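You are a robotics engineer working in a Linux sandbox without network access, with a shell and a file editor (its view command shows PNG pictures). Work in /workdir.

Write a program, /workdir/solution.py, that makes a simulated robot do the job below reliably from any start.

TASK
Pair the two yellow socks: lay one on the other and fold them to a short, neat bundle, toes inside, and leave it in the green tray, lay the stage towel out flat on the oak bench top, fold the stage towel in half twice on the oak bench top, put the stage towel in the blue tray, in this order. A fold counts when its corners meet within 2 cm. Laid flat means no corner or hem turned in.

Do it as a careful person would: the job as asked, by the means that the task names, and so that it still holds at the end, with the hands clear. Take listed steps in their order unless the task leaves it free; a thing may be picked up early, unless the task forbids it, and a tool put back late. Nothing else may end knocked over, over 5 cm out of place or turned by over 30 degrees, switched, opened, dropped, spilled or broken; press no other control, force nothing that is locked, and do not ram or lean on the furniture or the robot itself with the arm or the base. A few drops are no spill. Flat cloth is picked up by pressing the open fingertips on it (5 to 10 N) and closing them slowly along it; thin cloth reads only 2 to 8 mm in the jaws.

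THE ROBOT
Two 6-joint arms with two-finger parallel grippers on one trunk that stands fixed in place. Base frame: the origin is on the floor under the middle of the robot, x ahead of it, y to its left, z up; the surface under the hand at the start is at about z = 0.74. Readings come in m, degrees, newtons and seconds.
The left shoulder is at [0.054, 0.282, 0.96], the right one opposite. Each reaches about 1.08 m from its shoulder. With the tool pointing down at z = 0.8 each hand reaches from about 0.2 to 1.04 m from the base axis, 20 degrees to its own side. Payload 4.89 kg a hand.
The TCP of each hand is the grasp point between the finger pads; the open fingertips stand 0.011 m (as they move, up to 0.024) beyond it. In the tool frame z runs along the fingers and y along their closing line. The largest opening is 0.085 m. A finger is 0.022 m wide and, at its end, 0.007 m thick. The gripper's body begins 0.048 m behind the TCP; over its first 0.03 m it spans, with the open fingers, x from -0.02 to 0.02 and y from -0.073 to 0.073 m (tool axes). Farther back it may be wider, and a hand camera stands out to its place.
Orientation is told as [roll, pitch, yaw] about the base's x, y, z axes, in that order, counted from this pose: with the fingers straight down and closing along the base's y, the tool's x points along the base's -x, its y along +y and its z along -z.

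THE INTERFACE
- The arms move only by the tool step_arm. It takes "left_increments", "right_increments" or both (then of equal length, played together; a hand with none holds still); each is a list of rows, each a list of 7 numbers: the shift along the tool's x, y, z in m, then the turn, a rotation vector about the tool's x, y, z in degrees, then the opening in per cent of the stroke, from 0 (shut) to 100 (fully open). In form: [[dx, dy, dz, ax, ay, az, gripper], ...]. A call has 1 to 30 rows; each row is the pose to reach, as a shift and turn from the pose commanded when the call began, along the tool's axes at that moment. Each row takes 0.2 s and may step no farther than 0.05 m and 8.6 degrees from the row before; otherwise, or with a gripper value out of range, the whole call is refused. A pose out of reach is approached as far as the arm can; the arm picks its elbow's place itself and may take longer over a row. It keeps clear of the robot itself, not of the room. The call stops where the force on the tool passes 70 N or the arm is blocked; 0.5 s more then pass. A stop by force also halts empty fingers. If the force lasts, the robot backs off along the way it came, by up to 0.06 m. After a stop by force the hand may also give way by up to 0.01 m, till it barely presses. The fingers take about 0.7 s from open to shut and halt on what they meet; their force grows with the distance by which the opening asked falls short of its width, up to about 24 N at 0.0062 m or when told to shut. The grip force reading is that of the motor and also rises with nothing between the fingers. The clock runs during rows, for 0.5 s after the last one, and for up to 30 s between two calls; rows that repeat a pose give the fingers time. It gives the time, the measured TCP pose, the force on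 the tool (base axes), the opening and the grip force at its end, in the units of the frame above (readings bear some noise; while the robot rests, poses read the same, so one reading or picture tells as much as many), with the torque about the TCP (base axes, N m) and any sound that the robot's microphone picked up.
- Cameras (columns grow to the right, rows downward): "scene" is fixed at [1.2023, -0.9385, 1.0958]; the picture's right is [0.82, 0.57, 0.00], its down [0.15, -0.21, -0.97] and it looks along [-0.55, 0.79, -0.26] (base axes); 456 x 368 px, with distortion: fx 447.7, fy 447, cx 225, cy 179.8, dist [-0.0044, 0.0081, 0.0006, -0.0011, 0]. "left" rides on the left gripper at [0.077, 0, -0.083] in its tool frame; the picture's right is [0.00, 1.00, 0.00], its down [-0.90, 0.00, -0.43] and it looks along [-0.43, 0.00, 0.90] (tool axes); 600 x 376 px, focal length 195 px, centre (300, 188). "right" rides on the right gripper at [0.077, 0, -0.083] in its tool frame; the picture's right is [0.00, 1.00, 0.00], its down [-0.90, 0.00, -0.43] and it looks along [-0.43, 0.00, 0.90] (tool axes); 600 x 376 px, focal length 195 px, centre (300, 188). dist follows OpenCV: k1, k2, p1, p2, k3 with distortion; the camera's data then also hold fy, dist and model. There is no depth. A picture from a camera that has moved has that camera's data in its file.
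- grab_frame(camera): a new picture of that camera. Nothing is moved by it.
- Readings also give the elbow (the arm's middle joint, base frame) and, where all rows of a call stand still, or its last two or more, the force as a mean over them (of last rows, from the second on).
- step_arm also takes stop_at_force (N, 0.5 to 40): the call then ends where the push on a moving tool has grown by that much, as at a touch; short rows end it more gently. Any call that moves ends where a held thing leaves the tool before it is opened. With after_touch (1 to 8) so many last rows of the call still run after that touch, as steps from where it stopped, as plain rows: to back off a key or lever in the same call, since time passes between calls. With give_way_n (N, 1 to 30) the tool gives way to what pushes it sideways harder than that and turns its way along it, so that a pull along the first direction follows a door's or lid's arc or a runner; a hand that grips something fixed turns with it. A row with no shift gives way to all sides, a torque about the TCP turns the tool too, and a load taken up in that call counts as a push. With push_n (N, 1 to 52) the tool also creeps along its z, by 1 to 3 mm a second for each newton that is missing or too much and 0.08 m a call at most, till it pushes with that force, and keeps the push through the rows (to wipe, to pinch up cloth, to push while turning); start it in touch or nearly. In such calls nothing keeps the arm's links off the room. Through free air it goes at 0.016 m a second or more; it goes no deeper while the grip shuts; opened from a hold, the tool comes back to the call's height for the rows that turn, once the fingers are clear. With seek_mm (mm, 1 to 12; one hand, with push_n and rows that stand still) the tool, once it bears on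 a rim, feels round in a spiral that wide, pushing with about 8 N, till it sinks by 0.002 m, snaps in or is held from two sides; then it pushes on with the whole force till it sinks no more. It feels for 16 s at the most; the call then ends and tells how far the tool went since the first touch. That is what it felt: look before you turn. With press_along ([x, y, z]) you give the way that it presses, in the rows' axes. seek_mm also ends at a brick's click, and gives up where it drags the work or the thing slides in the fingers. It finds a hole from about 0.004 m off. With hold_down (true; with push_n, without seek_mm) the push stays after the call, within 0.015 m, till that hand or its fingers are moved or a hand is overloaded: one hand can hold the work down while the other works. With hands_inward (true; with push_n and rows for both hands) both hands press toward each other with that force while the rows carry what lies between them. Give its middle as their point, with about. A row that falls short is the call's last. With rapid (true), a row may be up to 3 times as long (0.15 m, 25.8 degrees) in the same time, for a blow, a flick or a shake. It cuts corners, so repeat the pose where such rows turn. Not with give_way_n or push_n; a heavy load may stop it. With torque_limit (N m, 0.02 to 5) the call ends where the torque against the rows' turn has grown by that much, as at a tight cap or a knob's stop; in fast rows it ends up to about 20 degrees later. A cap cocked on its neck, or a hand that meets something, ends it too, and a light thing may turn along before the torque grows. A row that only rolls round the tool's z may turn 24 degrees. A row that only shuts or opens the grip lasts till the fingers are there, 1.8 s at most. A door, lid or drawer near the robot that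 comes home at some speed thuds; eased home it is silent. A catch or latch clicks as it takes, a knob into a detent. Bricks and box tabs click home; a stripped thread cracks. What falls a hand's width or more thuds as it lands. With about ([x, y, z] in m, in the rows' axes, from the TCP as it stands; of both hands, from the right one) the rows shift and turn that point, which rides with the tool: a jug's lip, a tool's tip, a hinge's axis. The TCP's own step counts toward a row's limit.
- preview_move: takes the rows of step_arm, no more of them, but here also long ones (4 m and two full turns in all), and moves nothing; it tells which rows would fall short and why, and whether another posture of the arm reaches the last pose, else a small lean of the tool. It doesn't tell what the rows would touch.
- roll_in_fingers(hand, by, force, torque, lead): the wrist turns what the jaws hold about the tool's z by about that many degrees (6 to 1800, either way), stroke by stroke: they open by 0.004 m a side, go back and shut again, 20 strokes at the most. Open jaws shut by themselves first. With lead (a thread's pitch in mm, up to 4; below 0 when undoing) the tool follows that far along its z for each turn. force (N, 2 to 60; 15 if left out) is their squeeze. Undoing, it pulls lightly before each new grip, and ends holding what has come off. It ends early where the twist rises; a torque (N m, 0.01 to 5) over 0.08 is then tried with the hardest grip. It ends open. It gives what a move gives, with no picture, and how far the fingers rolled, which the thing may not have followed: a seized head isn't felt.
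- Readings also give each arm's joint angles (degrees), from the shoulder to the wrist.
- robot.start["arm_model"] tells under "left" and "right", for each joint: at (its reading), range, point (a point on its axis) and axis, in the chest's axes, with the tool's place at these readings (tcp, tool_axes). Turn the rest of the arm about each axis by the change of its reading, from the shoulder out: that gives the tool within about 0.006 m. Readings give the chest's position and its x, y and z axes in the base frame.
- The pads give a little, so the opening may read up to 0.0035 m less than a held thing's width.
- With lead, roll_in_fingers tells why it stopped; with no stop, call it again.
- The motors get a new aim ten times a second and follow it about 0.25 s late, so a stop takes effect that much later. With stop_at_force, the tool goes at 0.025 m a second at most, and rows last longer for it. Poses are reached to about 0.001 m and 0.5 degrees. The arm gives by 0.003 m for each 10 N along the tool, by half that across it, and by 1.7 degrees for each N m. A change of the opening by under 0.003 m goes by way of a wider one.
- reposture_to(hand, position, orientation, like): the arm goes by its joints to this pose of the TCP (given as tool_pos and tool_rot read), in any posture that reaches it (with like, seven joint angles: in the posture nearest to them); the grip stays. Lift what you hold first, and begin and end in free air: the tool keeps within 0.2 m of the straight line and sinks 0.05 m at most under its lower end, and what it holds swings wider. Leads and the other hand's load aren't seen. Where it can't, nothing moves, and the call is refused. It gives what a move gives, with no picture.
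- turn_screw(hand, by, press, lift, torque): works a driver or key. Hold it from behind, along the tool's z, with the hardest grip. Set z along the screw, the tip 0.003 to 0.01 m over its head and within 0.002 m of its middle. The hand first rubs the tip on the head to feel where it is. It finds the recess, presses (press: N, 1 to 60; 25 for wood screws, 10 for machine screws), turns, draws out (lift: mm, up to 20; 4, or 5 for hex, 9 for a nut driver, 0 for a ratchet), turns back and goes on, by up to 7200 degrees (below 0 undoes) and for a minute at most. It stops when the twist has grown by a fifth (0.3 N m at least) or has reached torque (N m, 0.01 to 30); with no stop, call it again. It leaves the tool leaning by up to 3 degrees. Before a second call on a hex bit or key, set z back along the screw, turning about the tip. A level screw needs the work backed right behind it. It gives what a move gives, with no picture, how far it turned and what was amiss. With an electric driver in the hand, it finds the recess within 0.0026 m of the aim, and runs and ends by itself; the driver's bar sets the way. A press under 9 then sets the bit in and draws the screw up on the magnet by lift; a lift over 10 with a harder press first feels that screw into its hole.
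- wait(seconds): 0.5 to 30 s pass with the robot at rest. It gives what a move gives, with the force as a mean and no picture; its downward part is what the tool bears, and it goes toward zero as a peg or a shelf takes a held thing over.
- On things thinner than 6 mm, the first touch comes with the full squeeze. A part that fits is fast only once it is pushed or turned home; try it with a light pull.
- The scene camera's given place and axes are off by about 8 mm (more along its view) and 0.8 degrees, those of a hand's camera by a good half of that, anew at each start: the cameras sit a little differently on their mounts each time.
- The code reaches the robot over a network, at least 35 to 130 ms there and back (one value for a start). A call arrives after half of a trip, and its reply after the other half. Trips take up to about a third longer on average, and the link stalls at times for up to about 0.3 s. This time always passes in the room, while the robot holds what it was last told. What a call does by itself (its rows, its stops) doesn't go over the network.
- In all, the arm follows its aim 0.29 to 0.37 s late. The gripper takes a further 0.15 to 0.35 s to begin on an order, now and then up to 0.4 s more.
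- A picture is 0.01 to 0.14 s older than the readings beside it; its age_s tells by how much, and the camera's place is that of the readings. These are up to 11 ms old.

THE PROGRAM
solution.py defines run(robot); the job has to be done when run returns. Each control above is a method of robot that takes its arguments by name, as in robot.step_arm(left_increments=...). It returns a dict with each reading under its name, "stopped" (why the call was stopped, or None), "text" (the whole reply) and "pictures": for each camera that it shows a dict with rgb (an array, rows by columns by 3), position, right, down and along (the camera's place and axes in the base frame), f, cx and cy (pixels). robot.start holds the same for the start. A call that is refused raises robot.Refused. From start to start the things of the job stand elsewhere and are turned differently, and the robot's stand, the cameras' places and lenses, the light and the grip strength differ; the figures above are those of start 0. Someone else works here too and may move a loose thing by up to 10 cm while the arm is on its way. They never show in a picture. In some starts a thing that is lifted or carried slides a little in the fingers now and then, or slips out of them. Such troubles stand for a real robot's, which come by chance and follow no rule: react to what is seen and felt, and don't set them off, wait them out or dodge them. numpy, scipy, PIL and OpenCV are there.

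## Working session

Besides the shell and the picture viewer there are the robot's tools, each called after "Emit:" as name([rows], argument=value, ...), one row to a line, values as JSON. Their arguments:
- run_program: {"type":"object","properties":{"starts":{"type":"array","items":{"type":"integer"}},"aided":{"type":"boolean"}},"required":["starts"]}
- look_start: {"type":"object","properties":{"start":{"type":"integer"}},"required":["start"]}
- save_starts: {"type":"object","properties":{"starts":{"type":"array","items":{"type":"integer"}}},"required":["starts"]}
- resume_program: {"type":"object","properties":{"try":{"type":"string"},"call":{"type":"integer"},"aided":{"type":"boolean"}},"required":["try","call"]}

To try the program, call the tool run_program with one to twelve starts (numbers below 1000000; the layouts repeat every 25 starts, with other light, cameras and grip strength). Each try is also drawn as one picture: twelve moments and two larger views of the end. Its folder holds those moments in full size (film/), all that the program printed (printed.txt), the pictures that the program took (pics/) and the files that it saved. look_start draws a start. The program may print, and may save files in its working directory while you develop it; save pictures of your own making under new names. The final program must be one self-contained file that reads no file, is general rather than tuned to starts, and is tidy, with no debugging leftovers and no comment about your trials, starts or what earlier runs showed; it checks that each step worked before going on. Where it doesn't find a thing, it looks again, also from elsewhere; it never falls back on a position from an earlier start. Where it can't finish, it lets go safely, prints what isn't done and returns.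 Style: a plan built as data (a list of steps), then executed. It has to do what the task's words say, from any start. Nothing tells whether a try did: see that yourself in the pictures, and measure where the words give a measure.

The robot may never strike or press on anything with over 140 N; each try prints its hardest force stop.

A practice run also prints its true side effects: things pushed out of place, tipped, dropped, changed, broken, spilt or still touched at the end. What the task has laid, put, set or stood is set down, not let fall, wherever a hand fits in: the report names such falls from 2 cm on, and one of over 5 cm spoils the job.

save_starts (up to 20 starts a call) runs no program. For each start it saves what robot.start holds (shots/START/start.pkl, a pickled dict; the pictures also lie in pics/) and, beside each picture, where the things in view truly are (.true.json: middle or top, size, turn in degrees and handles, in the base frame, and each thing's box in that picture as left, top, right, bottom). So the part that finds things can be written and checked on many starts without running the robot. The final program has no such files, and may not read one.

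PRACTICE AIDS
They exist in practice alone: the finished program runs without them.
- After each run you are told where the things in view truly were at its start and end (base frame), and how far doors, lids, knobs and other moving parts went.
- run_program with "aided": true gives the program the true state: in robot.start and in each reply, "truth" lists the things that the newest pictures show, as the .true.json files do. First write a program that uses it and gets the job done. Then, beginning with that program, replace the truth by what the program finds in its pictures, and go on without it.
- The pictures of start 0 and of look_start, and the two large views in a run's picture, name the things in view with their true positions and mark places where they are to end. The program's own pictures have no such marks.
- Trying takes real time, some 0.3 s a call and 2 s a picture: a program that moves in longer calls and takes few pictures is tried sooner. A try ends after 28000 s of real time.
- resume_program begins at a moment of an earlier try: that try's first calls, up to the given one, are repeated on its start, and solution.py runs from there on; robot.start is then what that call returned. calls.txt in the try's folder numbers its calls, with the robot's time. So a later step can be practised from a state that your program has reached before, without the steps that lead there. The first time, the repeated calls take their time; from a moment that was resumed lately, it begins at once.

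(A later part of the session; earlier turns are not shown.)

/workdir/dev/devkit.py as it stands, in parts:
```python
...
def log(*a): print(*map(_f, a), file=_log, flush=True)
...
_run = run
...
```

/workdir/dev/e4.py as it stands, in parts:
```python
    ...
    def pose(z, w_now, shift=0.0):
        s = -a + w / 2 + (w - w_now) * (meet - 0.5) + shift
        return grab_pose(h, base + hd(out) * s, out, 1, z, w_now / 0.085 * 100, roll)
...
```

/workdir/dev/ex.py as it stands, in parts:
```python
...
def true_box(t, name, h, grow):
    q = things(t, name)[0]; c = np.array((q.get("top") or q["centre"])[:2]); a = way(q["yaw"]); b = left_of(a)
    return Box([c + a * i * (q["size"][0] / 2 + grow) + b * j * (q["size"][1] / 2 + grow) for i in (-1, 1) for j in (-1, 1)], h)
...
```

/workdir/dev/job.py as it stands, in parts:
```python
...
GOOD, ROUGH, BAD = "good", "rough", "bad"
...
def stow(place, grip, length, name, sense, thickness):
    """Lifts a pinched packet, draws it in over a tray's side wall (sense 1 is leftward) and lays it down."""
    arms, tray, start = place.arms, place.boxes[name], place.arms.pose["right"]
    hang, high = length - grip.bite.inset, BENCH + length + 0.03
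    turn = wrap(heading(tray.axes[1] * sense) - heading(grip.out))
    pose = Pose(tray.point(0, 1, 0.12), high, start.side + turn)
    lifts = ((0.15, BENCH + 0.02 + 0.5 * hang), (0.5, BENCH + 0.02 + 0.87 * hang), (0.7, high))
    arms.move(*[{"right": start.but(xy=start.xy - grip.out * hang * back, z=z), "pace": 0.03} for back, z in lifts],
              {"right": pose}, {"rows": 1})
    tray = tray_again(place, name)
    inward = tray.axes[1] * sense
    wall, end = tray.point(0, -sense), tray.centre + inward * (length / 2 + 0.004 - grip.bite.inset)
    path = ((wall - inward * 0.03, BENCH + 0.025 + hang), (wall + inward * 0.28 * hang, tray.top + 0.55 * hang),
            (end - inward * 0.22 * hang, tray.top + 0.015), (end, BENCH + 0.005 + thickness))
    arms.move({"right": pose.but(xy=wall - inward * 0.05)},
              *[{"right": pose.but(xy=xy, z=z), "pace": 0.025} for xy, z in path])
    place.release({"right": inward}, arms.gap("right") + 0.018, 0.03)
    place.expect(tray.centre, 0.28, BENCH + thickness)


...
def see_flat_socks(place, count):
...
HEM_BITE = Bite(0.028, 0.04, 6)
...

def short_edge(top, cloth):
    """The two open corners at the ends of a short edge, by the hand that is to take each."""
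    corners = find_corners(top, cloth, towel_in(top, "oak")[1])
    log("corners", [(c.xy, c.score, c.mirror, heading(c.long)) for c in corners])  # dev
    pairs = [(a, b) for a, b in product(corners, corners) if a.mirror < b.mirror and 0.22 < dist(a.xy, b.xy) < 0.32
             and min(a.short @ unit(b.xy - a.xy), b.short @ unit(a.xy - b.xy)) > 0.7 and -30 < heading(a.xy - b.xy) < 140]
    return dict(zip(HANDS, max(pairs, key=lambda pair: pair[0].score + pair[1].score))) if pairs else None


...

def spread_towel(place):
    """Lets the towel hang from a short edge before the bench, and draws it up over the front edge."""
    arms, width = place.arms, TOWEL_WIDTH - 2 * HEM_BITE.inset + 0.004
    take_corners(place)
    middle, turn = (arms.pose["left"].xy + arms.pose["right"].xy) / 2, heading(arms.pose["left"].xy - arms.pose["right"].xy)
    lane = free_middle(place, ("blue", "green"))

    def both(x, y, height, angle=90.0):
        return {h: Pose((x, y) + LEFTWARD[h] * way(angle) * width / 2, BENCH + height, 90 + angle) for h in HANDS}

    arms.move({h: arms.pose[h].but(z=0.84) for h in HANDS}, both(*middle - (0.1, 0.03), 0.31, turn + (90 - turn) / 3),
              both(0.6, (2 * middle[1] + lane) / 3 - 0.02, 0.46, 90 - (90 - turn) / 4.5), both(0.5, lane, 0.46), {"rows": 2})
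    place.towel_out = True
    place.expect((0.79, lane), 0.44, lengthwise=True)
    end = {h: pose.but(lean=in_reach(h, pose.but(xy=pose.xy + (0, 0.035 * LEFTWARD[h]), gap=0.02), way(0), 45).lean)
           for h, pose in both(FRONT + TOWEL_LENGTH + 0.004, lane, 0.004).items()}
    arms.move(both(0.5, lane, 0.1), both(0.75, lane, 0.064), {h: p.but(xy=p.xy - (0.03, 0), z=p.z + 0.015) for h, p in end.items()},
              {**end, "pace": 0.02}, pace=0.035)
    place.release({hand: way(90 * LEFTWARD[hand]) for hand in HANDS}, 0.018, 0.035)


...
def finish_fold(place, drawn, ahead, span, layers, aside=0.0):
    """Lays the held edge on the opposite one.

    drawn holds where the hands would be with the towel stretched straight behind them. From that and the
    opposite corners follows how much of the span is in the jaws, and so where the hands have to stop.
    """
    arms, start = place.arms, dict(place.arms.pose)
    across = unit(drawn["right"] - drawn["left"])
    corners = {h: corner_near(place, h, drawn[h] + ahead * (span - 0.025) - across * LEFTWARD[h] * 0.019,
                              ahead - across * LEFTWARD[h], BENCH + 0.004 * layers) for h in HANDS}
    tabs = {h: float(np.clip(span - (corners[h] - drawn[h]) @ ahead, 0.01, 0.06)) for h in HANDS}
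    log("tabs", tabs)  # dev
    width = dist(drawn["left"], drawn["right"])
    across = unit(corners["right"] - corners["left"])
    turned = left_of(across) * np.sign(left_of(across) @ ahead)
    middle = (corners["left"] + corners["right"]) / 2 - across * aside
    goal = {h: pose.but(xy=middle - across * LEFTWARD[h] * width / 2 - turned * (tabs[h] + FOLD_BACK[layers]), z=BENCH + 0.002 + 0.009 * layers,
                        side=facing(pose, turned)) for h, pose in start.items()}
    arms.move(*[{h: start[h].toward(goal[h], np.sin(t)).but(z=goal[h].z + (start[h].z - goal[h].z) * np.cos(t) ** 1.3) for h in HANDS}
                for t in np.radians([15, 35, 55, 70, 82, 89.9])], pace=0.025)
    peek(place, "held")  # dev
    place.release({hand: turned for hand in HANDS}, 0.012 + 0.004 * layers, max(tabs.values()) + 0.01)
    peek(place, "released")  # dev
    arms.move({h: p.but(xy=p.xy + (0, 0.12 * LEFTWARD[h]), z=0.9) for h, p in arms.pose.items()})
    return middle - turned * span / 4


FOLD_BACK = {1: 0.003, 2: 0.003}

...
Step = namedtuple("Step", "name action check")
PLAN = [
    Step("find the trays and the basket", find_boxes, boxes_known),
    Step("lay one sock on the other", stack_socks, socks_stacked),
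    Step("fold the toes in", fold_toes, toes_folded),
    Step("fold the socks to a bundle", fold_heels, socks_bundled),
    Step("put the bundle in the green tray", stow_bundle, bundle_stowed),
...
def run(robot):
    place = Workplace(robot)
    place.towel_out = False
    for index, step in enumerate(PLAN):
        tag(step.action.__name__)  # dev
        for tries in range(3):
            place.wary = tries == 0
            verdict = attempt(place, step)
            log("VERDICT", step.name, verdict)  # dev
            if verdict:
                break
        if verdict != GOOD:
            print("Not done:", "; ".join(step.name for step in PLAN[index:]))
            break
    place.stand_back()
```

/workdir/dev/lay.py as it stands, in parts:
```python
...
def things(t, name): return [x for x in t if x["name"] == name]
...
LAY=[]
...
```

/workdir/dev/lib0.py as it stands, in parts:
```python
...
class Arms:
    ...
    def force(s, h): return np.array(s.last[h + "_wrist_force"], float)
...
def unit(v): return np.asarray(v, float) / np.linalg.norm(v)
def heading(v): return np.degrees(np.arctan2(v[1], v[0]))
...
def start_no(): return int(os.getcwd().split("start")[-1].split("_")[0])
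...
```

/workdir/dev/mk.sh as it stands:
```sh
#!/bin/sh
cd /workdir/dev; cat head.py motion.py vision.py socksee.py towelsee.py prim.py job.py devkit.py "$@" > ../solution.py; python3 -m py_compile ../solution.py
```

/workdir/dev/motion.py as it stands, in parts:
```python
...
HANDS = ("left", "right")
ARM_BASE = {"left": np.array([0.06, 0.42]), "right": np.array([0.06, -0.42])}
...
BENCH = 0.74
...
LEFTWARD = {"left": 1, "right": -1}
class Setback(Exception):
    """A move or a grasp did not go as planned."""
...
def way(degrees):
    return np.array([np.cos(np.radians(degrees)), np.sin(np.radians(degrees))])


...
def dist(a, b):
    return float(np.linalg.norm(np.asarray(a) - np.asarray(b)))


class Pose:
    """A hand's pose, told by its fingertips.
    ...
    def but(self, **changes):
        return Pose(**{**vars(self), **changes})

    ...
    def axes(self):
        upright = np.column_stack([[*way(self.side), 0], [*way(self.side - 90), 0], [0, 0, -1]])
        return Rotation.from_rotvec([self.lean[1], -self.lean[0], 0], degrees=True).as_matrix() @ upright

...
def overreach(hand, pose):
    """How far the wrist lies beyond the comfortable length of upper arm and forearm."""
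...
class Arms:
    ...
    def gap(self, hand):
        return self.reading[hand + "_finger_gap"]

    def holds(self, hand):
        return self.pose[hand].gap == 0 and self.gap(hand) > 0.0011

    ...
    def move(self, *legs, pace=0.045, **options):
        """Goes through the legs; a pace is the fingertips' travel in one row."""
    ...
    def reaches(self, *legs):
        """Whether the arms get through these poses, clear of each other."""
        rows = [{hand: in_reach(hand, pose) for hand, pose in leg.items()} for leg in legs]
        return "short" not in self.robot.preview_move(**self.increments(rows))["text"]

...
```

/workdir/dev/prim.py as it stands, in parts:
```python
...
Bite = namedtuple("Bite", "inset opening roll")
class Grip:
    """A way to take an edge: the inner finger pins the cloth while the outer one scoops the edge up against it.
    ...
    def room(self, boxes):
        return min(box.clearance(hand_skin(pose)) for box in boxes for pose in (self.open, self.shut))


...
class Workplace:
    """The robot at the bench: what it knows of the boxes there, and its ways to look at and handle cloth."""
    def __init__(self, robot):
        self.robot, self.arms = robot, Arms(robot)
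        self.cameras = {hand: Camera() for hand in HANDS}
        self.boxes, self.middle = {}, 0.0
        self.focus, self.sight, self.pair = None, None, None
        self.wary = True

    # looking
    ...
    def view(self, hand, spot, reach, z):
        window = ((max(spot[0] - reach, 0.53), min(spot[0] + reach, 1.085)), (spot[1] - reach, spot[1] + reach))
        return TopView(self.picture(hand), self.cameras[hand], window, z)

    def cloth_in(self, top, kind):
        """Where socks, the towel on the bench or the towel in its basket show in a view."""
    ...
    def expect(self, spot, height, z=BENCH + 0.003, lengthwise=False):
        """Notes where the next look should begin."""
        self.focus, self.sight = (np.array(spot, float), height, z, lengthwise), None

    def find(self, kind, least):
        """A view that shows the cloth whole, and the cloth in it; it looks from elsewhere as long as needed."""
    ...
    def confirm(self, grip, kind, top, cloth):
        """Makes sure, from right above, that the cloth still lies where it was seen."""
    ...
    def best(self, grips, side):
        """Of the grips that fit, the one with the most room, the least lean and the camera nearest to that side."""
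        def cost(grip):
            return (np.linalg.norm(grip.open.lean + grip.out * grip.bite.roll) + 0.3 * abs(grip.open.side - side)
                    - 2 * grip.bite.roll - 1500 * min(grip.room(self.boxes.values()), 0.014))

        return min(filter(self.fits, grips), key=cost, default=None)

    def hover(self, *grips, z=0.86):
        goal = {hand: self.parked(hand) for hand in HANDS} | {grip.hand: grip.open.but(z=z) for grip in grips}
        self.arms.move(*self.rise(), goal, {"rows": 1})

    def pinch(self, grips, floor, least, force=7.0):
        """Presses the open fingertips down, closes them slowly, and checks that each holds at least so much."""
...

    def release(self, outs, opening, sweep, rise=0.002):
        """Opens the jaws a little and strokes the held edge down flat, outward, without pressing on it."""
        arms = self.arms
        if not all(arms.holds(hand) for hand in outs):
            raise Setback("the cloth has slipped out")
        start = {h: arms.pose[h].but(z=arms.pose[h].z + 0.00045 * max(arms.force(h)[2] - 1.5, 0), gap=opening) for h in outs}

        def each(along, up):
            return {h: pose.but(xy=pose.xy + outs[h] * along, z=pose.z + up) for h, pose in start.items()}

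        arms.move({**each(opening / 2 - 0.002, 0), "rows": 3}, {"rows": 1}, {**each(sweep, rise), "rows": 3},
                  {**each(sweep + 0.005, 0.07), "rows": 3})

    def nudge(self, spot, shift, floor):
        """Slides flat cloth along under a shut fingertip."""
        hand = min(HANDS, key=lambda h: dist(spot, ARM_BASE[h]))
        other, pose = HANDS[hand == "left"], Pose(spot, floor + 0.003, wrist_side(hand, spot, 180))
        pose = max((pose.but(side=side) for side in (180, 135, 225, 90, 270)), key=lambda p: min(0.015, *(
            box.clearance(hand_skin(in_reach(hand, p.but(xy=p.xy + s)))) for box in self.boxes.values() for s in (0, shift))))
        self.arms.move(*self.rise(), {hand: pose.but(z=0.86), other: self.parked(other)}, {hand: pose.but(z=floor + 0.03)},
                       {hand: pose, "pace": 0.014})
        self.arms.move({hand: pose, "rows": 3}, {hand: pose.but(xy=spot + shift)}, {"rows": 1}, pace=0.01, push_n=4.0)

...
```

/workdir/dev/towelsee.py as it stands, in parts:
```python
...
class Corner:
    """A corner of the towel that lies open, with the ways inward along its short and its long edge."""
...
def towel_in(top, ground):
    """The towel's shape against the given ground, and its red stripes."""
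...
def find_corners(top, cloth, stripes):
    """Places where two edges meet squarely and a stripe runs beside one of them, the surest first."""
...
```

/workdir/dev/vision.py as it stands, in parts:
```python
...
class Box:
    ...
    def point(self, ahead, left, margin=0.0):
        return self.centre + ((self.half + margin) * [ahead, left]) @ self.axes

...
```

View /workdir/view/a.png

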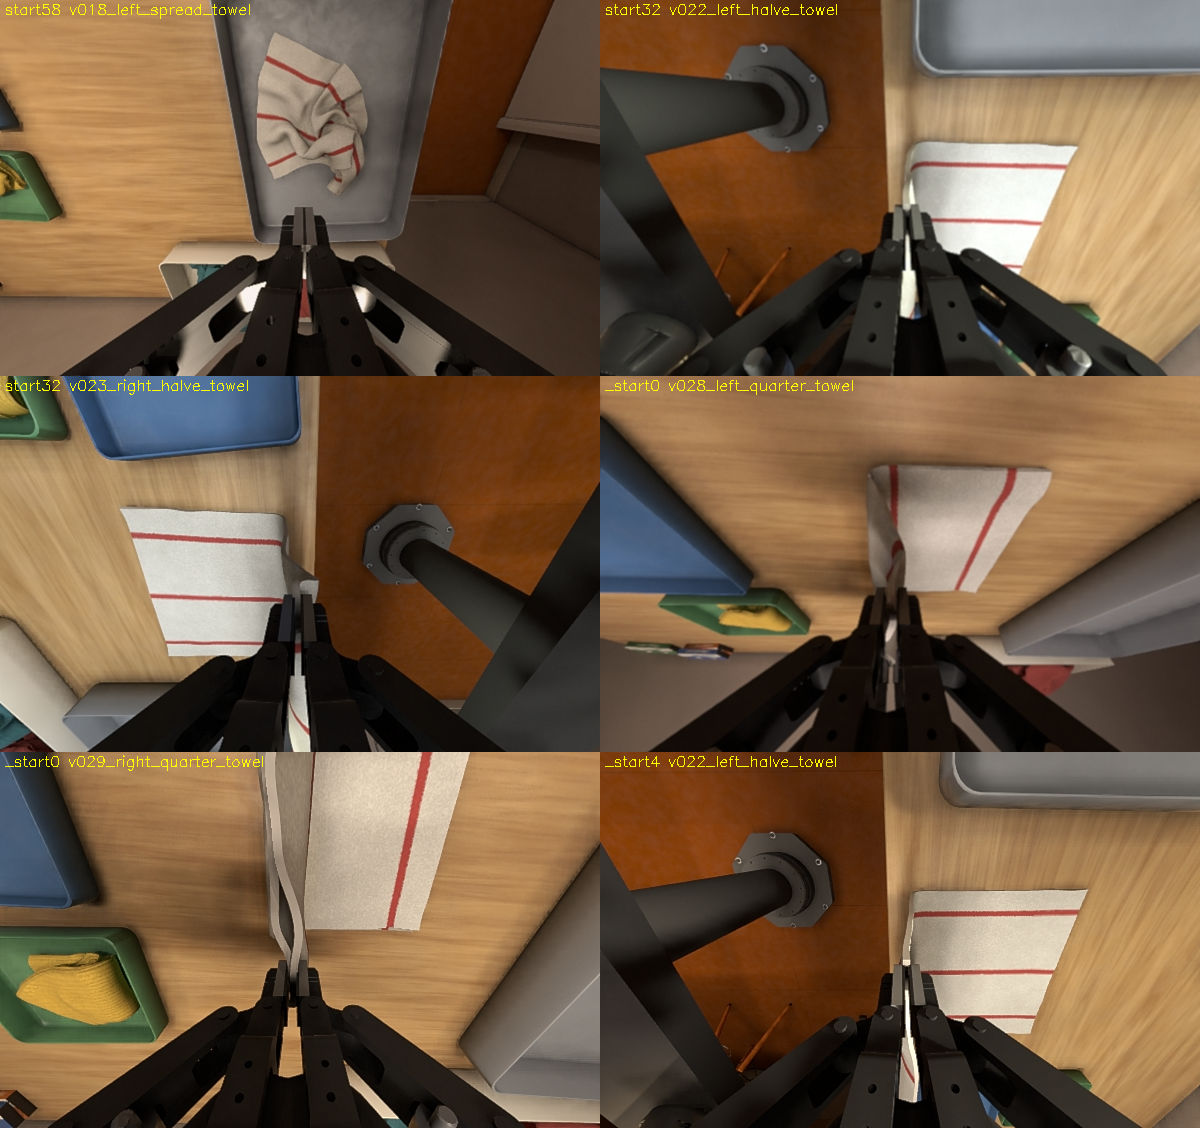

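```bash
cd /workdir/dev; cat > o.py <<'E'
exec(open('/workdir/dev/lay.py').read())
for L in LAY:
    b=L['basket']; ty=things(L['t'],'stage towel')[0]['centre'][1]
    near=Corner((0.639,ty-0.093),68-90,1); far=Corner((0.915,ty-0.107),114+90,-1)
    s=''
    for hand,c in (('left',far),('right',near)):
        for bite,nod in ((HEM_BITE,0),(Bite(.028,.037,3),0),(HEM_BITE,8 if hand=='right' else 24)):
            g=Grip(hand,c.xy+c.long*.014,-c.short,bite,LEFTWARD[hand],-c.long*nod)
            s+=' | %5.3f %6.3f l%2.0f'%(g.room([b]),overreach(hand,g.open),np.linalg.norm(g.open.lean))
    w=(np.array([near.xy,far.xy])-b.centre)@b.axes.T+b.half
    print('%2d %.2f'%(L['n'],ty),'near',w[0].round(3),'far %.3f'%w[1,1],s)
E
python3 o.py
```

```text
5 lacks ['green tray inside', 'yellow sock', 'yellow sock', 'stage towel', 'oak bench top', 'blue tray inside', 'blue tray']
8 lacks ['green tray inside', 'yellow sock', 'yellow sock', 'stage towel', 'oak bench top', 'blue tray inside', 'blue tray']
12 lacks ['green tray inside', 'yellow sock', 'yellow sock', 'stage towel', 'oak bench top', 'blue tray inside', 'blue tray']
20 lacks ['green tray inside', 'yellow sock', 'yellow sock', 'stage towel', 'oak bench top', 'blue tray inside']
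 0 0.40 near [0.049 0.061] far 0.066  | 0.018 -0.041 l 6 | 0.016 -0.054 l 3 | 0.046 -0.094 l25 | -0.001 -0.000 l 8 | -0.001 -0.000 l 7 | -0.001 -0.000 l 8
 1 0.35 near [0.031 0.105] far 0.081  | 0.032 -0.033 l 6 | 0.030 -0.046 l 3 | 0.067 -0.092 l25 | -0.002 -0.015 l 6 | -0.003 -0.010 l 3 | -0.003 -0.000 l 7
 2 0.30 near [0.029 0.097] far 0.054  | 0.018 -0.023 l 6 | 0.016 -0.036 l 3 | 0.043 -0.087 l25 | -0.002 -0.053 l 6 | -0.002 -0.048 l 3 | -0.002 -0.017 l10
 3 0.40 near [0.032 0.095] far 0.081  | 0.030 -0.040 l 6 | 0.027 -0.054 l 3 | 0.066 -0.094 l25 | -0.002 -0.000 l 8 | -0.003 -0.000 l 7 | -0.002 -0.000 l 8
 4 0.35 near [0.028 0.055] far 0.046  | 0.006 -0.033 l 6 | 0.005 -0.047 l 3 | 0.030 -0.092 l25 | -0.003 -0.014 l 6 | -0.003 -0.010 l 3 | -0.003 -0.000 l 7
 6 0.35 near [0.056 0.127] far 0.094  | 0.045 -0.033 l 6 | 0.042 -0.046 l 3 | 0.070 -0.092 l25 | -0.001 -0.015 l 6 | 0.002 -0.010 l 3 | 0.001 -0.000 l 7
 7 0.25 near [0.052 0.107] far 0.093  | 0.038 -0.010 l 6 | 0.036 -0.022 l 3 | 0.075 -0.079 l25 | -0.001 -0.091 l 6 | -0.001 -0.086 l 3 | -0.002 -0.056 l10
 9 0.30 near [0.067 0.068] far 0.064  | 0.018 -0.023 l 6 | 0.016 -0.036 l 3 | 0.047 -0.087 l25 | 0.002 -0.054 l 6 | 0.007 -0.049 l 3 | 0.005 -0.018 l10
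10 0.35 near [0.06  0.096] far 0.068  | 0.023 -0.033 l 6 | 0.022 -0.047 l 3 | 0.054 -0.092 l25 | 0.000 -0.014 l 6 | 0.002 -0.010 l 3 | 0.002 -0.000 l 7
11 0.35 near [0.04  0.092] far 0.074  | 0.027 -0.033 l 6 | 0.025 -0.046 l 3 | 0.059 -0.092 l25 | -0.002 -0.015 l 6 | -0.001 -0.010 l 3 | -0.002 -0.000 l 7
13 0.45 near [0.019 0.069] far 0.055  | 0.012 -0.045 l 6 | 0.010 -0.059 l 3 | 0.040 -0.092 l25 | -0.003 -0.000 l16 | -0.003 -0.000 l16 | -0.003 -0.000 l16
14 0.35 near [0.042 0.078] far 0.088  | 0.030 -0.033 l 6 | 0.027 -0.046 l 3 | 0.066 -0.092 l25 | -0.003 -0.015 l 6 | -0.000 -0.010 l 3 | -0.002 -0.000 l 7
15 0.25 near [0.056 0.068] far 0.088  | 0.030 -0.010 l 6 | 0.026 -0.022 l 3 | 0.063 -0.079 l25 | -0.003 -0.091 l 6 | 0.002 -0.086 l 3 | -0.001 -0.056 l10
16 0.25 near [0.043 0.077] far 0.053  | 0.012 -0.010 l 6 | 0.010 -0.022 l 3 | 0.039 -0.079 l25 | -0.003 -0.091 l 6 | -0.002 -0.086 l 3 | -0.000 -0.056 l10
17 0.35 near [0.057 0.115] far 0.082  | 0.035 -0.033 l 6 | 0.034 -0.046 l 3 | 0.068 -0.092 l25 | 0.001 -0.015 l 6 | 0.002 -0.010 l 3 | 0.002 -0.000 l 7
18 0.35 near [0.046 0.075] far 0.080  | 0.027 -0.033 l 6 | 0.025 -0.046 l 3 | 0.060 -0.092 l25 | -0.001 -0.015 l 6 | -0.002 -0.010 l 3 | -0.001 -0.000 l 7
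19 0.40 near [0.022 0.076] far 0.062  | 0.018 -0.041 l 6 | 0.017 -0.054 l 3 | 0.047 -0.094 l25 | -0.003 -0.000 l 8 | -0.003 -0.000 l 7 | -0.003 -0.000 l 8
21 0.35 near [0.065 0.063] far 0.073  | 0.021 -0.033 l 6 | 0.018 -0.047 l 3 | 0.051 -0.092 l25 | 0.000 -0.014 l 6 | 0.003 -0.010 l 3 | 0.002 -0.000 l 7
22 0.35 near [0.059 0.074] far 0.060  | 0.016 -0.033 l 6 | 0.015 -0.047 l 3 | 0.045 -0.092 l25 | 0.000 -0.014 l 6 | 0.002 -0.010 l 3 | 0.002 -0.000 l 7
23 0.30 near [0.045 0.056] far 0.037  | 0.004 -0.023 l 6 | 0.001 -0.036 l 3 | 0.023 -0.087 l25 | -0.001 -0.054 l 6 | -0.002 -0.049 l 3 | -0.002 -0.018 l10
24 0.40 near [0.056 0.075] far 0.056  | 0.014 -0.040 l 6 | 0.012 -0.054 l 3 | 0.041 -0.094 l25 | -0.003 -0.000 l 8 | 0.001 -0.000 l 7 | -0.003 -0.000 l 8
```

```bash
cd /workdir/dev; cat > o.py <<'E'
exec(open('/workdir/dev/lay.py').read())
def mk(c,yaw): 
    return true_box([dict(name='b',centre=c,yaw=yaw,size=[.34,.47])],'b',.07,0)
LAY.append(dict(n=8,basket=mk([.816,.458],-87),t=[dict(name='stage towel',centre=[.8,.453])]))
for L in LAY:
    b=L['basket']; ty=things(L['t'],'stage towel')[0]['centre'][1]
    s=''
    for dx,dy,lg in ((0,0,68),(.02,-.005,78),(.04,-.009,90),(.06,-.012,102)):
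        c=Corner((0.639+dx,ty-0.093+dy),lg-90,1)
        G=[Grip('right',c.xy+c.long*o,-c.short,bite,-1) for bite in (HEM_BITE,Bite(.028,.037,3)) for o in (.014,.026)]
        H=[Grip('right',c.xy+c.short*o,way(heading(-c.long)+sk),bite,-1) for bite in (HEM_BITE,Bite(.028,.037,3)) for o in (.019,.035) for sk in (0,15)]
        for K in (G,H):
            K=[g for g in K if overreach('right',g.open)<.002]
            g=max(K,key=lambda g:g.room([b]),default=None)
            s+=' %6.3f l%2.0f'%(g.room([b]),np.linalg.norm(g.open.lean)) if g else '     --    '
        s+=' |'
    w=(np.array([0.639,ty-.093])-b.centre)@b.axes.T+b.half
    print('%2d %.2f'%(L['n'],ty),w.round(3),s)
E
python3 o.py | grep -v lacks
```

```text
 0 0.40 [0.049 0.061]  -0.001 l 8  0.002 l16 |  0.006 l10 -0.001 l16 |  0.017 l16 -0.002 l12 |  0.005 l19 -0.001 l22 |
 1 0.35 [0.031 0.105]  -0.002 l 3  0.018 l 3 | -0.000 l 6  0.017 l 3 |  0.009 l 5  0.011 l 6 |  0.017 l 6  0.005 l 7 |
 2 0.30 [0.029 0.097]  -0.002 l 3  0.010 l 3 | -0.001 l 6  0.014 l 3 |  0.007 l 3  0.011 l 3 |  0.015 l 3  0.011 l 3 |
 3 0.40 [0.032 0.095]  -0.002 l10  0.011 l10 | -0.001 l12  0.011 l10 |  0.005 l13  0.004 l13 |  0.018 l23 -0.001 l18 |
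 4 0.35 [0.028 0.055]  -0.003 l 3 -0.002 l 6 | -0.001 l 3 -0.001 l 3 |  0.006 l 3 -0.001 l 4 |  0.014 l 9 -0.000 l 6 |
 6 0.35 [0.056 0.127]   0.002 l 3  0.016 l 6 |  0.010 l 3  0.010 l 3 |  0.020 l 5  0.019 l 6 |  0.036 l 6  0.029 l 9 |
 7 0.25 [0.052 0.107]   0.002 l 3  0.017 l 6 |  0.010 l 3  0.010 l 3 |  0.018 l 3  0.021 l 3 |  0.030 l 3  0.024 l 3 |
 9 0.30 [0.067 0.068]   0.010 l 3  0.002 l 3 |  0.018 l 3  0.002 l 3 |  0.032 l 3  0.002 l 3 |  0.032 l 3  0.002 l 3 |
10 0.35 [0.06  0.096]   0.005 l 3  0.014 l 3 |  0.012 l 4  0.010 l 3 |  0.025 l 3  0.013 l 7 |  0.038 l 9  0.012 l10 |
11 0.35 [0.04  0.092]  -0.001 l 3  0.013 l 3 |  0.002 l 3  0.013 l 3 |  0.010 l 5  0.007 l 6 |  0.022 l 8  0.010 l10 |
13 0.45 [0.019 0.069]  -0.003 l16 -0.003 l25 | -0.002 l20 -0.002 l30 | -0.001 l26 -0.001 l31 | -0.003 l37 -0.002 l35 |
14 0.35 [0.042 0.078]  -0.000 l 3  0.010 l 3 |  0.002 l 3  0.008 l 3 |  0.012 l 5  0.007 l 4 |  0.022 l 6  0.007 l10 |
15 0.25 [0.056 0.068]   0.002 l 3  0.002 l 3 |  0.010 l 3  0.002 l 3 |  0.018 l 3  0.005 l 3 |  0.028 l 3  0.010 l 3 |
16 0.25 [0.043 0.077]  -0.001 l 3  0.005 l 3 |  0.004 l 3  0.004 l 3 |  0.013 l 3  0.003 l 3 |  0.022 l 3  0.004 l 3 |
17 0.35 [0.057 0.115]   0.002 l 3  0.015 l 6 |  0.010 l 3  0.010 l 3 |  0.022 l 5  0.020 l 6 |  0.037 l 6  0.024 l10 |
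18 0.35 [0.046 0.075]  -0.001 l 6  0.006 l 3 |  0.006 l 4  0.005 l 3 |  0.015 l 3  0.007 l 4 |  0.024 l 8  0.007 l10 |
19 0.40 [0.022 0.076]  -0.002 l10  0.006 l10 | -0.001 l12  0.004 l10 |  0.001 l16  0.003 l16 |  0.010 l24 -0.001 l17 |
21 0.35 [0.065 0.063]   0.007 l 3  0.002 l 3 |  0.016 l 4  0.001 l 3 |  0.027 l 5  0.002 l 4 |  0.021 l 7  0.001 l 6 |
22 0.35 [0.059 0.074]   0.003 l 3  0.003 l 3 |  0.011 l 4  0.003 l 3 |  0.025 l 3  0.003 l 7 |  0.029 l 7  0.002 l10 |
23 0.30 [0.045 0.056]  -0.001 l 6 -0.002 l 6 |  0.006 l 3 -0.001 l 3 |  0.016 l 3 -0.002 l 3 |  0.022 l 3 -0.001 l 3 |
24 0.40 [0.056 0.075]   0.001 l 7  0.006 l 8 |  0.007 l 9  0.003 l10 |  0.021 l16  0.001 l20 |  0.012 l19  0.001 l15 |
 8 0.45 [0.053 0.081]  -0.002 l17  0.001 l24 |  0.001 l19 -0.002 l31 |  0.012 l29 -0.002 l27 | -0.003 l40 -0.001 l31 |
```

```bash
cd /workdir/dev; cp job.py old/job_019.py; cp prim.py old/prim_019.py
python3 - <<'E'
import re
j=open('job.py').read(); p=open('prim.py').read()
a=j.index('def short_edge'); b=j.index('def spread_towel')
j=j[:a]+'''def open_corners(top, cloth):
    corners = find_corners(top, cloth, towel_in(top, "oak")[1])
    log("corners", [(c.xy, c.score, c.mirror, heading(c.long)) for c in corners])  # dev
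    return corners


def short_edge(corners):
    """The two open corners at the ends of a short edge: that for the left hand and that for the right."""
    pairs = [(a, b) for a, b in product(corners, corners) if a.mirror < b.mirror and 0.2 < dist(a.xy, b.xy) < 0.32
             and min(a.short @ unit(b.xy - a.xy), b.short @ unit(a.xy - b.xy)) > 0.7 and -30 < heading(a.xy - b.xy) < 140]
    if not pairs:
        raise Setback("no two corners of the towel lie open")
    return max(pairs, key=lambda pair: pair[0].score + pair[1].score)


def corner_grip(place, hand, corner):
    """A grip on the long edge beside a corner that clears the boxes, or None."""
    choices = (((0.014, 0),), ((0.014, -15), (0.014, 15), (0.024, 0)), ((0.024, -15), (0.024, -28)))
    for choice in choices:
        grip = place.best((Grip(hand, corner.xy + corner.long * along, way(heading(-corner.short) + skew), bite, LEFTWARD[hand],
                                -corner.long * nod) for (along, skew), bite, nod
                           in product(choice, (HEM_BITE, Bite(0.028, 0.037, 3)), (0, 12, 24) if hand == "left" else (0, 8))), 90)
        if grip:
            log("grip", hand, grip.room(place.boxes.values()), grip.open.lean, grip.bite, heading(grip.out))  # dev
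            return grip
    return None


def take_corners(place):
    """Pinches the towel by both ends of a short edge; the first hand draws the second corner clear of the walls."""
    arms = place.arms
    kind, floor = ("towel", BENCH + 0.002) if place.towel_out else ("heap", BENCH + 0.007)
    if kind == "heap":
        place.expect(place.boxes["basket"].centre - (0.01, 0.05), 0.42, floor)
    top, cloth = place.find(kind, 0.012)
    first, second = short_edge(open_corners(top, cloth))
    grip = corner_grip(place, "left", first)
    if not grip:
        raise Setback("no room to take the towel")
    place.hover(grip, z=0.87)
    place.confirm(grip, kind, top, cloth)
    place.pinch([grip], floor, 0.0011)
    along = unit(first.xy - second.xy)
    for pull in (0.0 if corner_grip(place, "right", second) else 0.04, 0.015, 0.015, 0.015):
        held, spot = arms.pose["left"], second.xy + along * pull * 0.8
        viewpoint = Pose(spot - way(100) * 0.05, BENCH + 0.16, 100, gap=0.0)
        arms.move({"left": held.but(xy=held.xy + along * pull), "right": arms.pose["right"].but(side=100), "pace": 0.015},
                  {"right": viewpoint}, {"rows": 1})
        top = place.view("right", spot, 0.13, floor)
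        near = [c for c in open_corners(top, place.cloth_in(top, kind)) if c.mirror == second.mirror and dist(c.xy, spot) < 0.05]
        if not near:
            raise Setback("the second corner is not in sight")
        second = near[0]
        grip = corner_grip(place, "right", second)
        if grip and arms.reaches(*[{"right": grip.open.but(z=z)} for z in (0.86, 0.8, 0.75)]):
            arms.move({"right": grip.open.but(z=0.86)}, {"rows": 1})
            place.pinch([grip], floor, 0.0011)
            return
    raise Setback("no room to take the towel")


'''+j[b:]
j=j.replace('''    place.release({hand: turned for hand in HANDS}, 0.012 + 0.004 * layers, max(tabs.values()) + 0.01)
''','''    place.unpinch({hand: turned for hand in HANDS}, max(tabs.values()) + 0.025)
''')
j=j.replace("z=BENCH + 0.002 + 0.009 * layers,","z=BENCH + 0.005 + 0.009 * layers,")
j=j.replace("FOLD_BACK = {1: 0.003, 2: 0.003}","FOLD_BACK = {1: 0.003, 2: 0.012}")
j=j.replace('''    place.release({"right": inward}, arms.gap("right") + 0.018, 0.03)''','''    place.release({"right": inward}, arms.gap("right") + 0.012, 0.035, 0.008)''')
j=j.replace("length / 2 + 0.004 - grip.bite.inset","length / 2 - 0.003 - grip.bite.inset")
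j=j.replace("    place.towel_out = False\n","")
open('job.py','w').write(j)
p=p.replace("        self.wary = True\n","        self.wary, self.towel_out = True, False\n")
a=p.index('    def release('); b=p.index('    def nudge')
p=p[:a]+'''    def loosen(self, hands):
        """Eases off any pressure and parts the jaws just enough to free the cloth; gives the hands' poses."""
        arms = self.arms
        if not all(arms.holds(hand) for hand in hands):
            raise Setback("the cloth has slipped out")
        loose = {h: arms.pose[h].but(z=arms.pose[h].z + 0.00045 * max(arms.force(h)[2] - 1, 0), gap=arms.gap(h) + 0.007) for h in hands}
        arms.move(loose, {"rows": 2})
        return loose

    def release(self, outs, opening, sweep, rise=0.002):
        """Opens the jaws a little and strokes the held edge down flat, outward, without pressing on it."""
        start = self.loosen(outs)

        def each(along, up):
            return {h: pose.but(xy=pose.xy + outs[h] * along, z=pose.z + up, gap=opening) for h, pose in start.items()}

        self.arms.move({**each(sweep, rise), "rows": 4}, {**each(sweep + 0.005, 0.07), "rows": 3})

    def unpinch(self, outs, opening):
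        """Draws the outer finger away, so that the held edge drops flat while the inner finger stays where it is."""
        wide = {h: pose.but(xy=pose.xy + outs[h] * (opening - pose.gap) / 2, gap=opening) for h, pose in self.loosen(outs).items()}
        self.arms.move({**wide, "rows": 5}, {"rows": 2}, {h: pose.but(z=pose.z + 0.07) for h, pose in wide.items()}, pace=0.025)

'''+p[b:]
open('prim.py','w').write(p)
E
cat > x1.py <<'E'

def clear_socks(place):
    place.expect((0.81, place.middle), 0.48)
    top, cloth, socks = see_flat_socks(place, 2)
    for sock in socks:
        own = (0.15, 0.044)
        hand = min(HANDS, key=lambda h: dist(sock.point(own), ARM_BASE[h]))
        grip = place.best((Grip(hand, sock.point(own), sock.way(90), Bite(0.025, 0.04, 6), flip) for flip in (1, -1)), 180)
        place.hover(grip)
        place.pinch([grip], BENCH + 0.002, 0.0)
        p = place.arms.pose[hand].but(lean=(0, 0))
        place.arms.move({hand: p.but(z=0.9, xy=p.xy - (0.06, 0))}, {hand: p.but(xy=(0.42, p.xy[1]), z=0.95)})
        place.arms.move({hand: place.arms.pose[hand].but(gap=0.05), "rows": 3})

def towel_only():
    PLAN[1:5] = [Step("clear", clear_socks, lambda place: GOOD)]
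E
cat > x2.py <<'E'

def main(robot):
    towel_only()
    if start_no() // 25 % 2:
        log("variant B")
        Workplace.unpinch = lambda self, outs, opening: self.release(outs, 0.016, opening - 0.01, 0.008)
    _run(robot)
E
./mk.sh x1.py x2.py
```

```text
(no output)
```

Emit:
run_program(starts=[13,30,12,45,8,29,19,48], aided=true)

```text
start 13: the program ran to its end; ended at 102 s after 52 calls; force stops 0; side effects: gig sock on the floor; gig sock on the floor; picture: runs/020_start13/film.png
truly, at the start (base frame, m): green tray inside top [0.93, -0.31, 0.744], turned -83.0 degrees; yellow sock middle [0.89, 0.051, 0.742]; yellow sock middle [0.73, 0.018, 0.743]; stage towel middle [0.809, 0.452, 0.768]; oak bench top top [0.949, -0.1, 0.74], turned -90.0 degrees; blue tray inside top [0.7, -0.359, 0.744], turned -90.0 degrees; grey basket middle [0.855, 0.46, 0.775], turned -90.0 degrees; blue tray middle [0.7, -0.359, 0.757], turned -90.0 degrees
truly, at the end (base frame, m): green tray inside top [0.93, -0.31, 0.744], turned -83.0 degrees; yellow sock middle [0.445, 0.08, 0.016]; yellow sock middle [0.454, 0.095, 0.005]; stage towel middle [0.826, 0.446, 0.766]; oak bench top top [0.949, -0.1, 0.74], turned -90.0 degrees; blue tray inside top [0.7, -0.359, 0.744], turned -90.0 degrees; blue tray middle [0.7, -0.359, 0.757], turned -90.0 degrees; grey basket middle [0.854, 0.46, 0.775], turned -90.0 degrees
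lay the towel out flat: the second corner is not in sight
lay the towel out flat: no two corners of the towel lie open
lay the towel out flat: no two corners of the towel lie open
Not done: lay the towel out flat; fold the towel in half; fold the towel in half again; put the towel in the blue tray

start 30: the program ran to its end; ended at 189 s after 92 calls; force stops 0; side effects: gig sock on the floor; gig sock on the floor; stage towel is still touched; picture: runs/020_start30/film.png
truly, at the start (base frame, m): green tray inside top [0.94, -0.429, 0.744], turned -82.0 degrees; yellow sock middle [0.681, -0.034, 0.742]; yellow sock middle [0.939, -0.092, 0.743]; stage towel middle [0.808, 0.352, 0.767]; oak bench top top [0.949, -0.2, 0.74], turned -90.0 degrees; blue tray inside top [0.693, -0.477, 0.744], turned -86.0 degrees; blue tray middle [0.693, -0.477, 0.757], turned -86.0 degrees; grey basket middle [0.834, 0.342, 0.775], turned -92.0 degrees
truly, at the end (base frame, m): green tray inside top [0.94, -0.429, 0.744], turned -82.0 degrees; yellow sock middle [0.409, -0.082, 0.01]; yellow sock middle [0.412, -0.149, 0.021]; stage towel middle [0.532, -0.495, 0.936]; oak bench top top [0.949, -0.2, 0.74], turned -90.0 degrees; blue tray inside top [0.693, -0.477, 0.744], turned -86.0 degrees; blue tray middle [0.693, -0.477, 0.757], turned -86.0 degrees; grey basket middle [0.834, 0.341, 0.775], turned -92.0 degrees
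Not done: put the towel in the blue tray

start 12: the program ran to its end; ended at 173 s after 86 calls; force stops 0; side effects: gig sock on the floor; gig sock on the floor; picture: runs/020_start12/film.png
truly, at the start (base frame, m): green tray inside top [0.935, -0.39, 0.744], turned -93.0 degrees; yellow sock middle [0.729, -0.053, 0.742]; yellow sock middle [0.891, -0.062, 0.743]; stage towel middle [0.809, 0.352, 0.768]; oak bench top top [0.949, -0.2, 0.74], turned -90.0 degrees; blue tray inside top [0.693, -0.428, 0.744], turned -90.0 degrees; blue tray middle [0.693, -0.428, 0.757], turned -90.0 degrees
truly, at the end (base frame, m): green tray inside top [0.935, -0.39, 0.744], turned -93.0 degrees; yellow sock middle [0.396, -0.091, 0.007]; yellow sock middle [0.43, -0.121, 0.023]; stage towel middle [0.687, -0.404, 0.759]; oak bench top top [0.949, -0.2, 0.74], turned -90.0 degrees; blue tray inside top [0.693, -0.428, 0.744], turned -90.0 degrees; blue tray middle [0.693, -0.428, 0.757], turned -90.0 degrees; grey basket middle [0.838, 0.32, 0.775], turned -90.0 degrees
Not done: put the towel in the blue tray

start 45: the program ran to its end; ended at 182 s after 86 calls; force stops 0; side effects: gig sock on the floor; gig sock on the floor; stage towel is still touched; picture: runs/020_start45/film.png
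truly, at the start (base frame, m): green tray inside top [0.936, -0.431, 0.744], turned -91.0 degrees; yellow sock middle [0.891, -0.078, 0.742]; yellow sock middle [0.729, -0.05, 0.743]; stage towel middle [0.809, 0.352, 0.767]; oak bench top top [0.949, -0.2, 0.74], turned -90.0 degrees; blue tray inside top [0.704, -0.49, 0.744], turned -90.0 degrees; blue tray middle [0.704, -0.49, 0.757], turned -90.0 degrees; green tray middle [0.936, -0.431, 0.757], turned -91.0 degrees; grey basket middle [0.846, 0.329, 0.775], turned -88.0 degrees
truly, at the end (base frame, m): green tray inside top [0.936, -0.431, 0.744], turned -91.0 degrees; yellow sock middle [0.475, -0.028, 0.014]; yellow sock middle [0.436, 0.014, 0.007]; stage towel middle [0.584, -0.462, 0.857]; oak bench top top [0.949, -0.2, 0.74], turned -90.0 degrees; blue tray inside top [0.704, -0.49, 0.744], turned -90.0 degrees; blue tray middle [0.704, -0.49, 0.757], turned -90.0 degrees; grey basket middle [0.847, 0.329, 0.775], turned -88.0 degrees
Not done: put the towel in the blue tray

start 8: the program ran to its end; ended at 167 s after 84 calls; force stops 0; side effects: gig sock on the floor; picture: runs/020_start8/film.png
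truly, at the start (base frame, m): green tray inside top [0.934, -0.298, 0.744], turned -93.0 degrees; yellow sock middle [0.73, 0.052, 0.742]; yellow sock middle [0.94, 0.028, 0.743]; stage towel middle [0.808, 0.453, 0.767]; oak bench top top [0.949, -0.1, 0.74], turned -90.0 degrees; blue tray inside top [0.692, -0.326, 0.744], turned -90.0 degrees; blue tray middle [0.692, -0.326, 0.757], turned -90.0 degrees
truly, at the end (base frame, m): green tray inside top [0.934, -0.298, 0.744], turned -93.0 degrees; yellow sock middle [0.415, 0.103, 0.01]; yellow sock middle [0.699, -0.347, 0.754]; stage towel middle [0.686, -0.342, 0.761]; oak bench top top [0.949, -0.1, 0.74], turned -90.0 degrees; blue tray inside top [0.692, -0.326, 0.744], turned -90.0 degrees; blue tray middle [0.692, -0.326, 0.757], turned -90.0 degrees; grey basket middle [0.821, 0.46, 0.775], turned -87.0 degrees

start 29: the program ran to its end; ended at 91 s after 50 calls; force stops 0; side effects: gig sock on the floor; gig sock on the floor; picture: runs/020_start29/film.png
truly, at the start (base frame, m): green tray inside top [0.924, -0.422, 0.744], turned -91.0 degrees; yellow sock middle [0.729, -0.055, 0.742]; yellow sock middle [0.891, -0.069, 0.743]; stage towel middle [0.808, 0.353, 0.767]; oak bench top top [0.949, -0.2, 0.74], turned -90.0 degrees; blue tray inside top [0.701, -0.424, 0.744], turned -88.0 degrees; grey basket middle [0.848, 0.371, 0.775], turned -91.0 degrees; blue tray middle [0.701, -0.424, 0.757], turned -88.0 degrees
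truly, at the end (base frame, m): green tray inside top [0.924, -0.422, 0.744], turned -91.0 degrees; yellow sock middle [0.394, -0.084, 0.01]; yellow sock middle [0.45, -0.119, 0.02]; stage towel middle [0.818, 0.347, 0.766]; oak bench top top [0.949, -0.2, 0.74], turned -90.0 degrees; blue tray inside top [0.701, -0.424, 0.744], turned -88.0 degrees; blue tray middle [0.701, -0.424, 0.757], turned -88.0 degrees; grey basket middle [0.841, 0.367, 0.775], turned -92.0 degrees
lay the towel out flat: the second corner is not in sight
lay the towel out flat: no two corners of the towel lie open
lay the towel out flat: no two corners of the towel lie open
Not done: lay the towel out flat; fold the towel in half; fold the towel in half again; put the towel in the blue tray

start 19: the program ran to its end; ended at 33 s after 23 calls; force stops 0; side effects: none; picture: runs/020_start19/film.png
truly, at the start (base frame, m): green tray inside top [0.943, -0.372, 0.744], turned -94.0 degrees; yellow sock middle [0.939, 0.017, 0.742]; yellow sock middle [0.68, -0.041, 0.743]; stage towel middle [0.809, 0.403, 0.768]; oak bench top top [0.949, -0.15, 0.74], turned -90.0 degrees; blue tray inside top [0.691, -0.416, 0.744], turned -90.0 degrees; grey basket middle [0.852, 0.404, 0.775], turned -90.0 degrees
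truly, at the end (base frame, m): green tray inside top [0.943, -0.372, 0.744], turned -94.0 degrees; yellow sock middle [0.939, 0.017, 0.742]; yellow sock middle [0.68, -0.041, 0.743]; stage towel middle [0.809, 0.403, 0.768]; oak bench top top [0.949, -0.15, 0.74], turned -90.0 degrees; blue tray inside top [0.691, -0.416, 0.744], turned -90.0 degrees; blue tray middle [0.691, -0.416, 0.757], turned -90.0 degrees; grey basket middle [0.852, 0.404, 0.775], turned -90.0 degrees
clear: the socks do not lie flat
clear: the socks do not lie flat
clear: the socks do not lie flat
Not done: clear; lay the towel out flat; fold the towel in half; fold the towel in half again; put the towel in the blue tray

start 48: the program ran to its end; ended at 109 s after 56 calls; force stops 0; side effects: gig sock on the floor; gig sock on the floor; picture: runs/020_start48/film.png
truly, at the start (base frame, m): green tray inside top [0.944, -0.47, 0.744], turned -84.0 degrees; yellow sock middle [0.891, -0.095, 0.742]; yellow sock middle [0.68, -0.134, 0.743]; stage towel middle [0.808, 0.302, 0.768]; oak bench top top [0.95, -0.25, 0.74], turned -90.0 degrees; blue tray inside top [0.698, -0.552, 0.744], turned -89.0 degrees; blue tray middle [0.698, -0.552, 0.757], turned -89.0 degrees
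truly, at the end (base frame, m): green tray inside top [0.944, -0.47, 0.744], turned -84.0 degrees; yellow sock middle [0.445, -0.146, 0.017]; yellow sock middle [0.441, -0.151, 0.005]; stage towel middle [0.807, 0.296, 0.765]; oak bench top top [0.95, -0.25, 0.74], turned -90.0 degrees; blue tray inside top [0.698, -0.552, 0.744], turned -89.0 degrees; blue tray middle [0.698, -0.552, 0.757], turned -89.0 degrees; grey basket middle [0.818, 0.321, 0.775], turned -90.0 degrees
lay the towel out flat: no room to take the towel
lay the towel out flat: no two corners of the towel lie open
lay the towel out flat: no two corners of the towel lie open
Not done: lay the towel out flat; fold the towel in half; fold the towel in half again; put the towel in the blue tray
```

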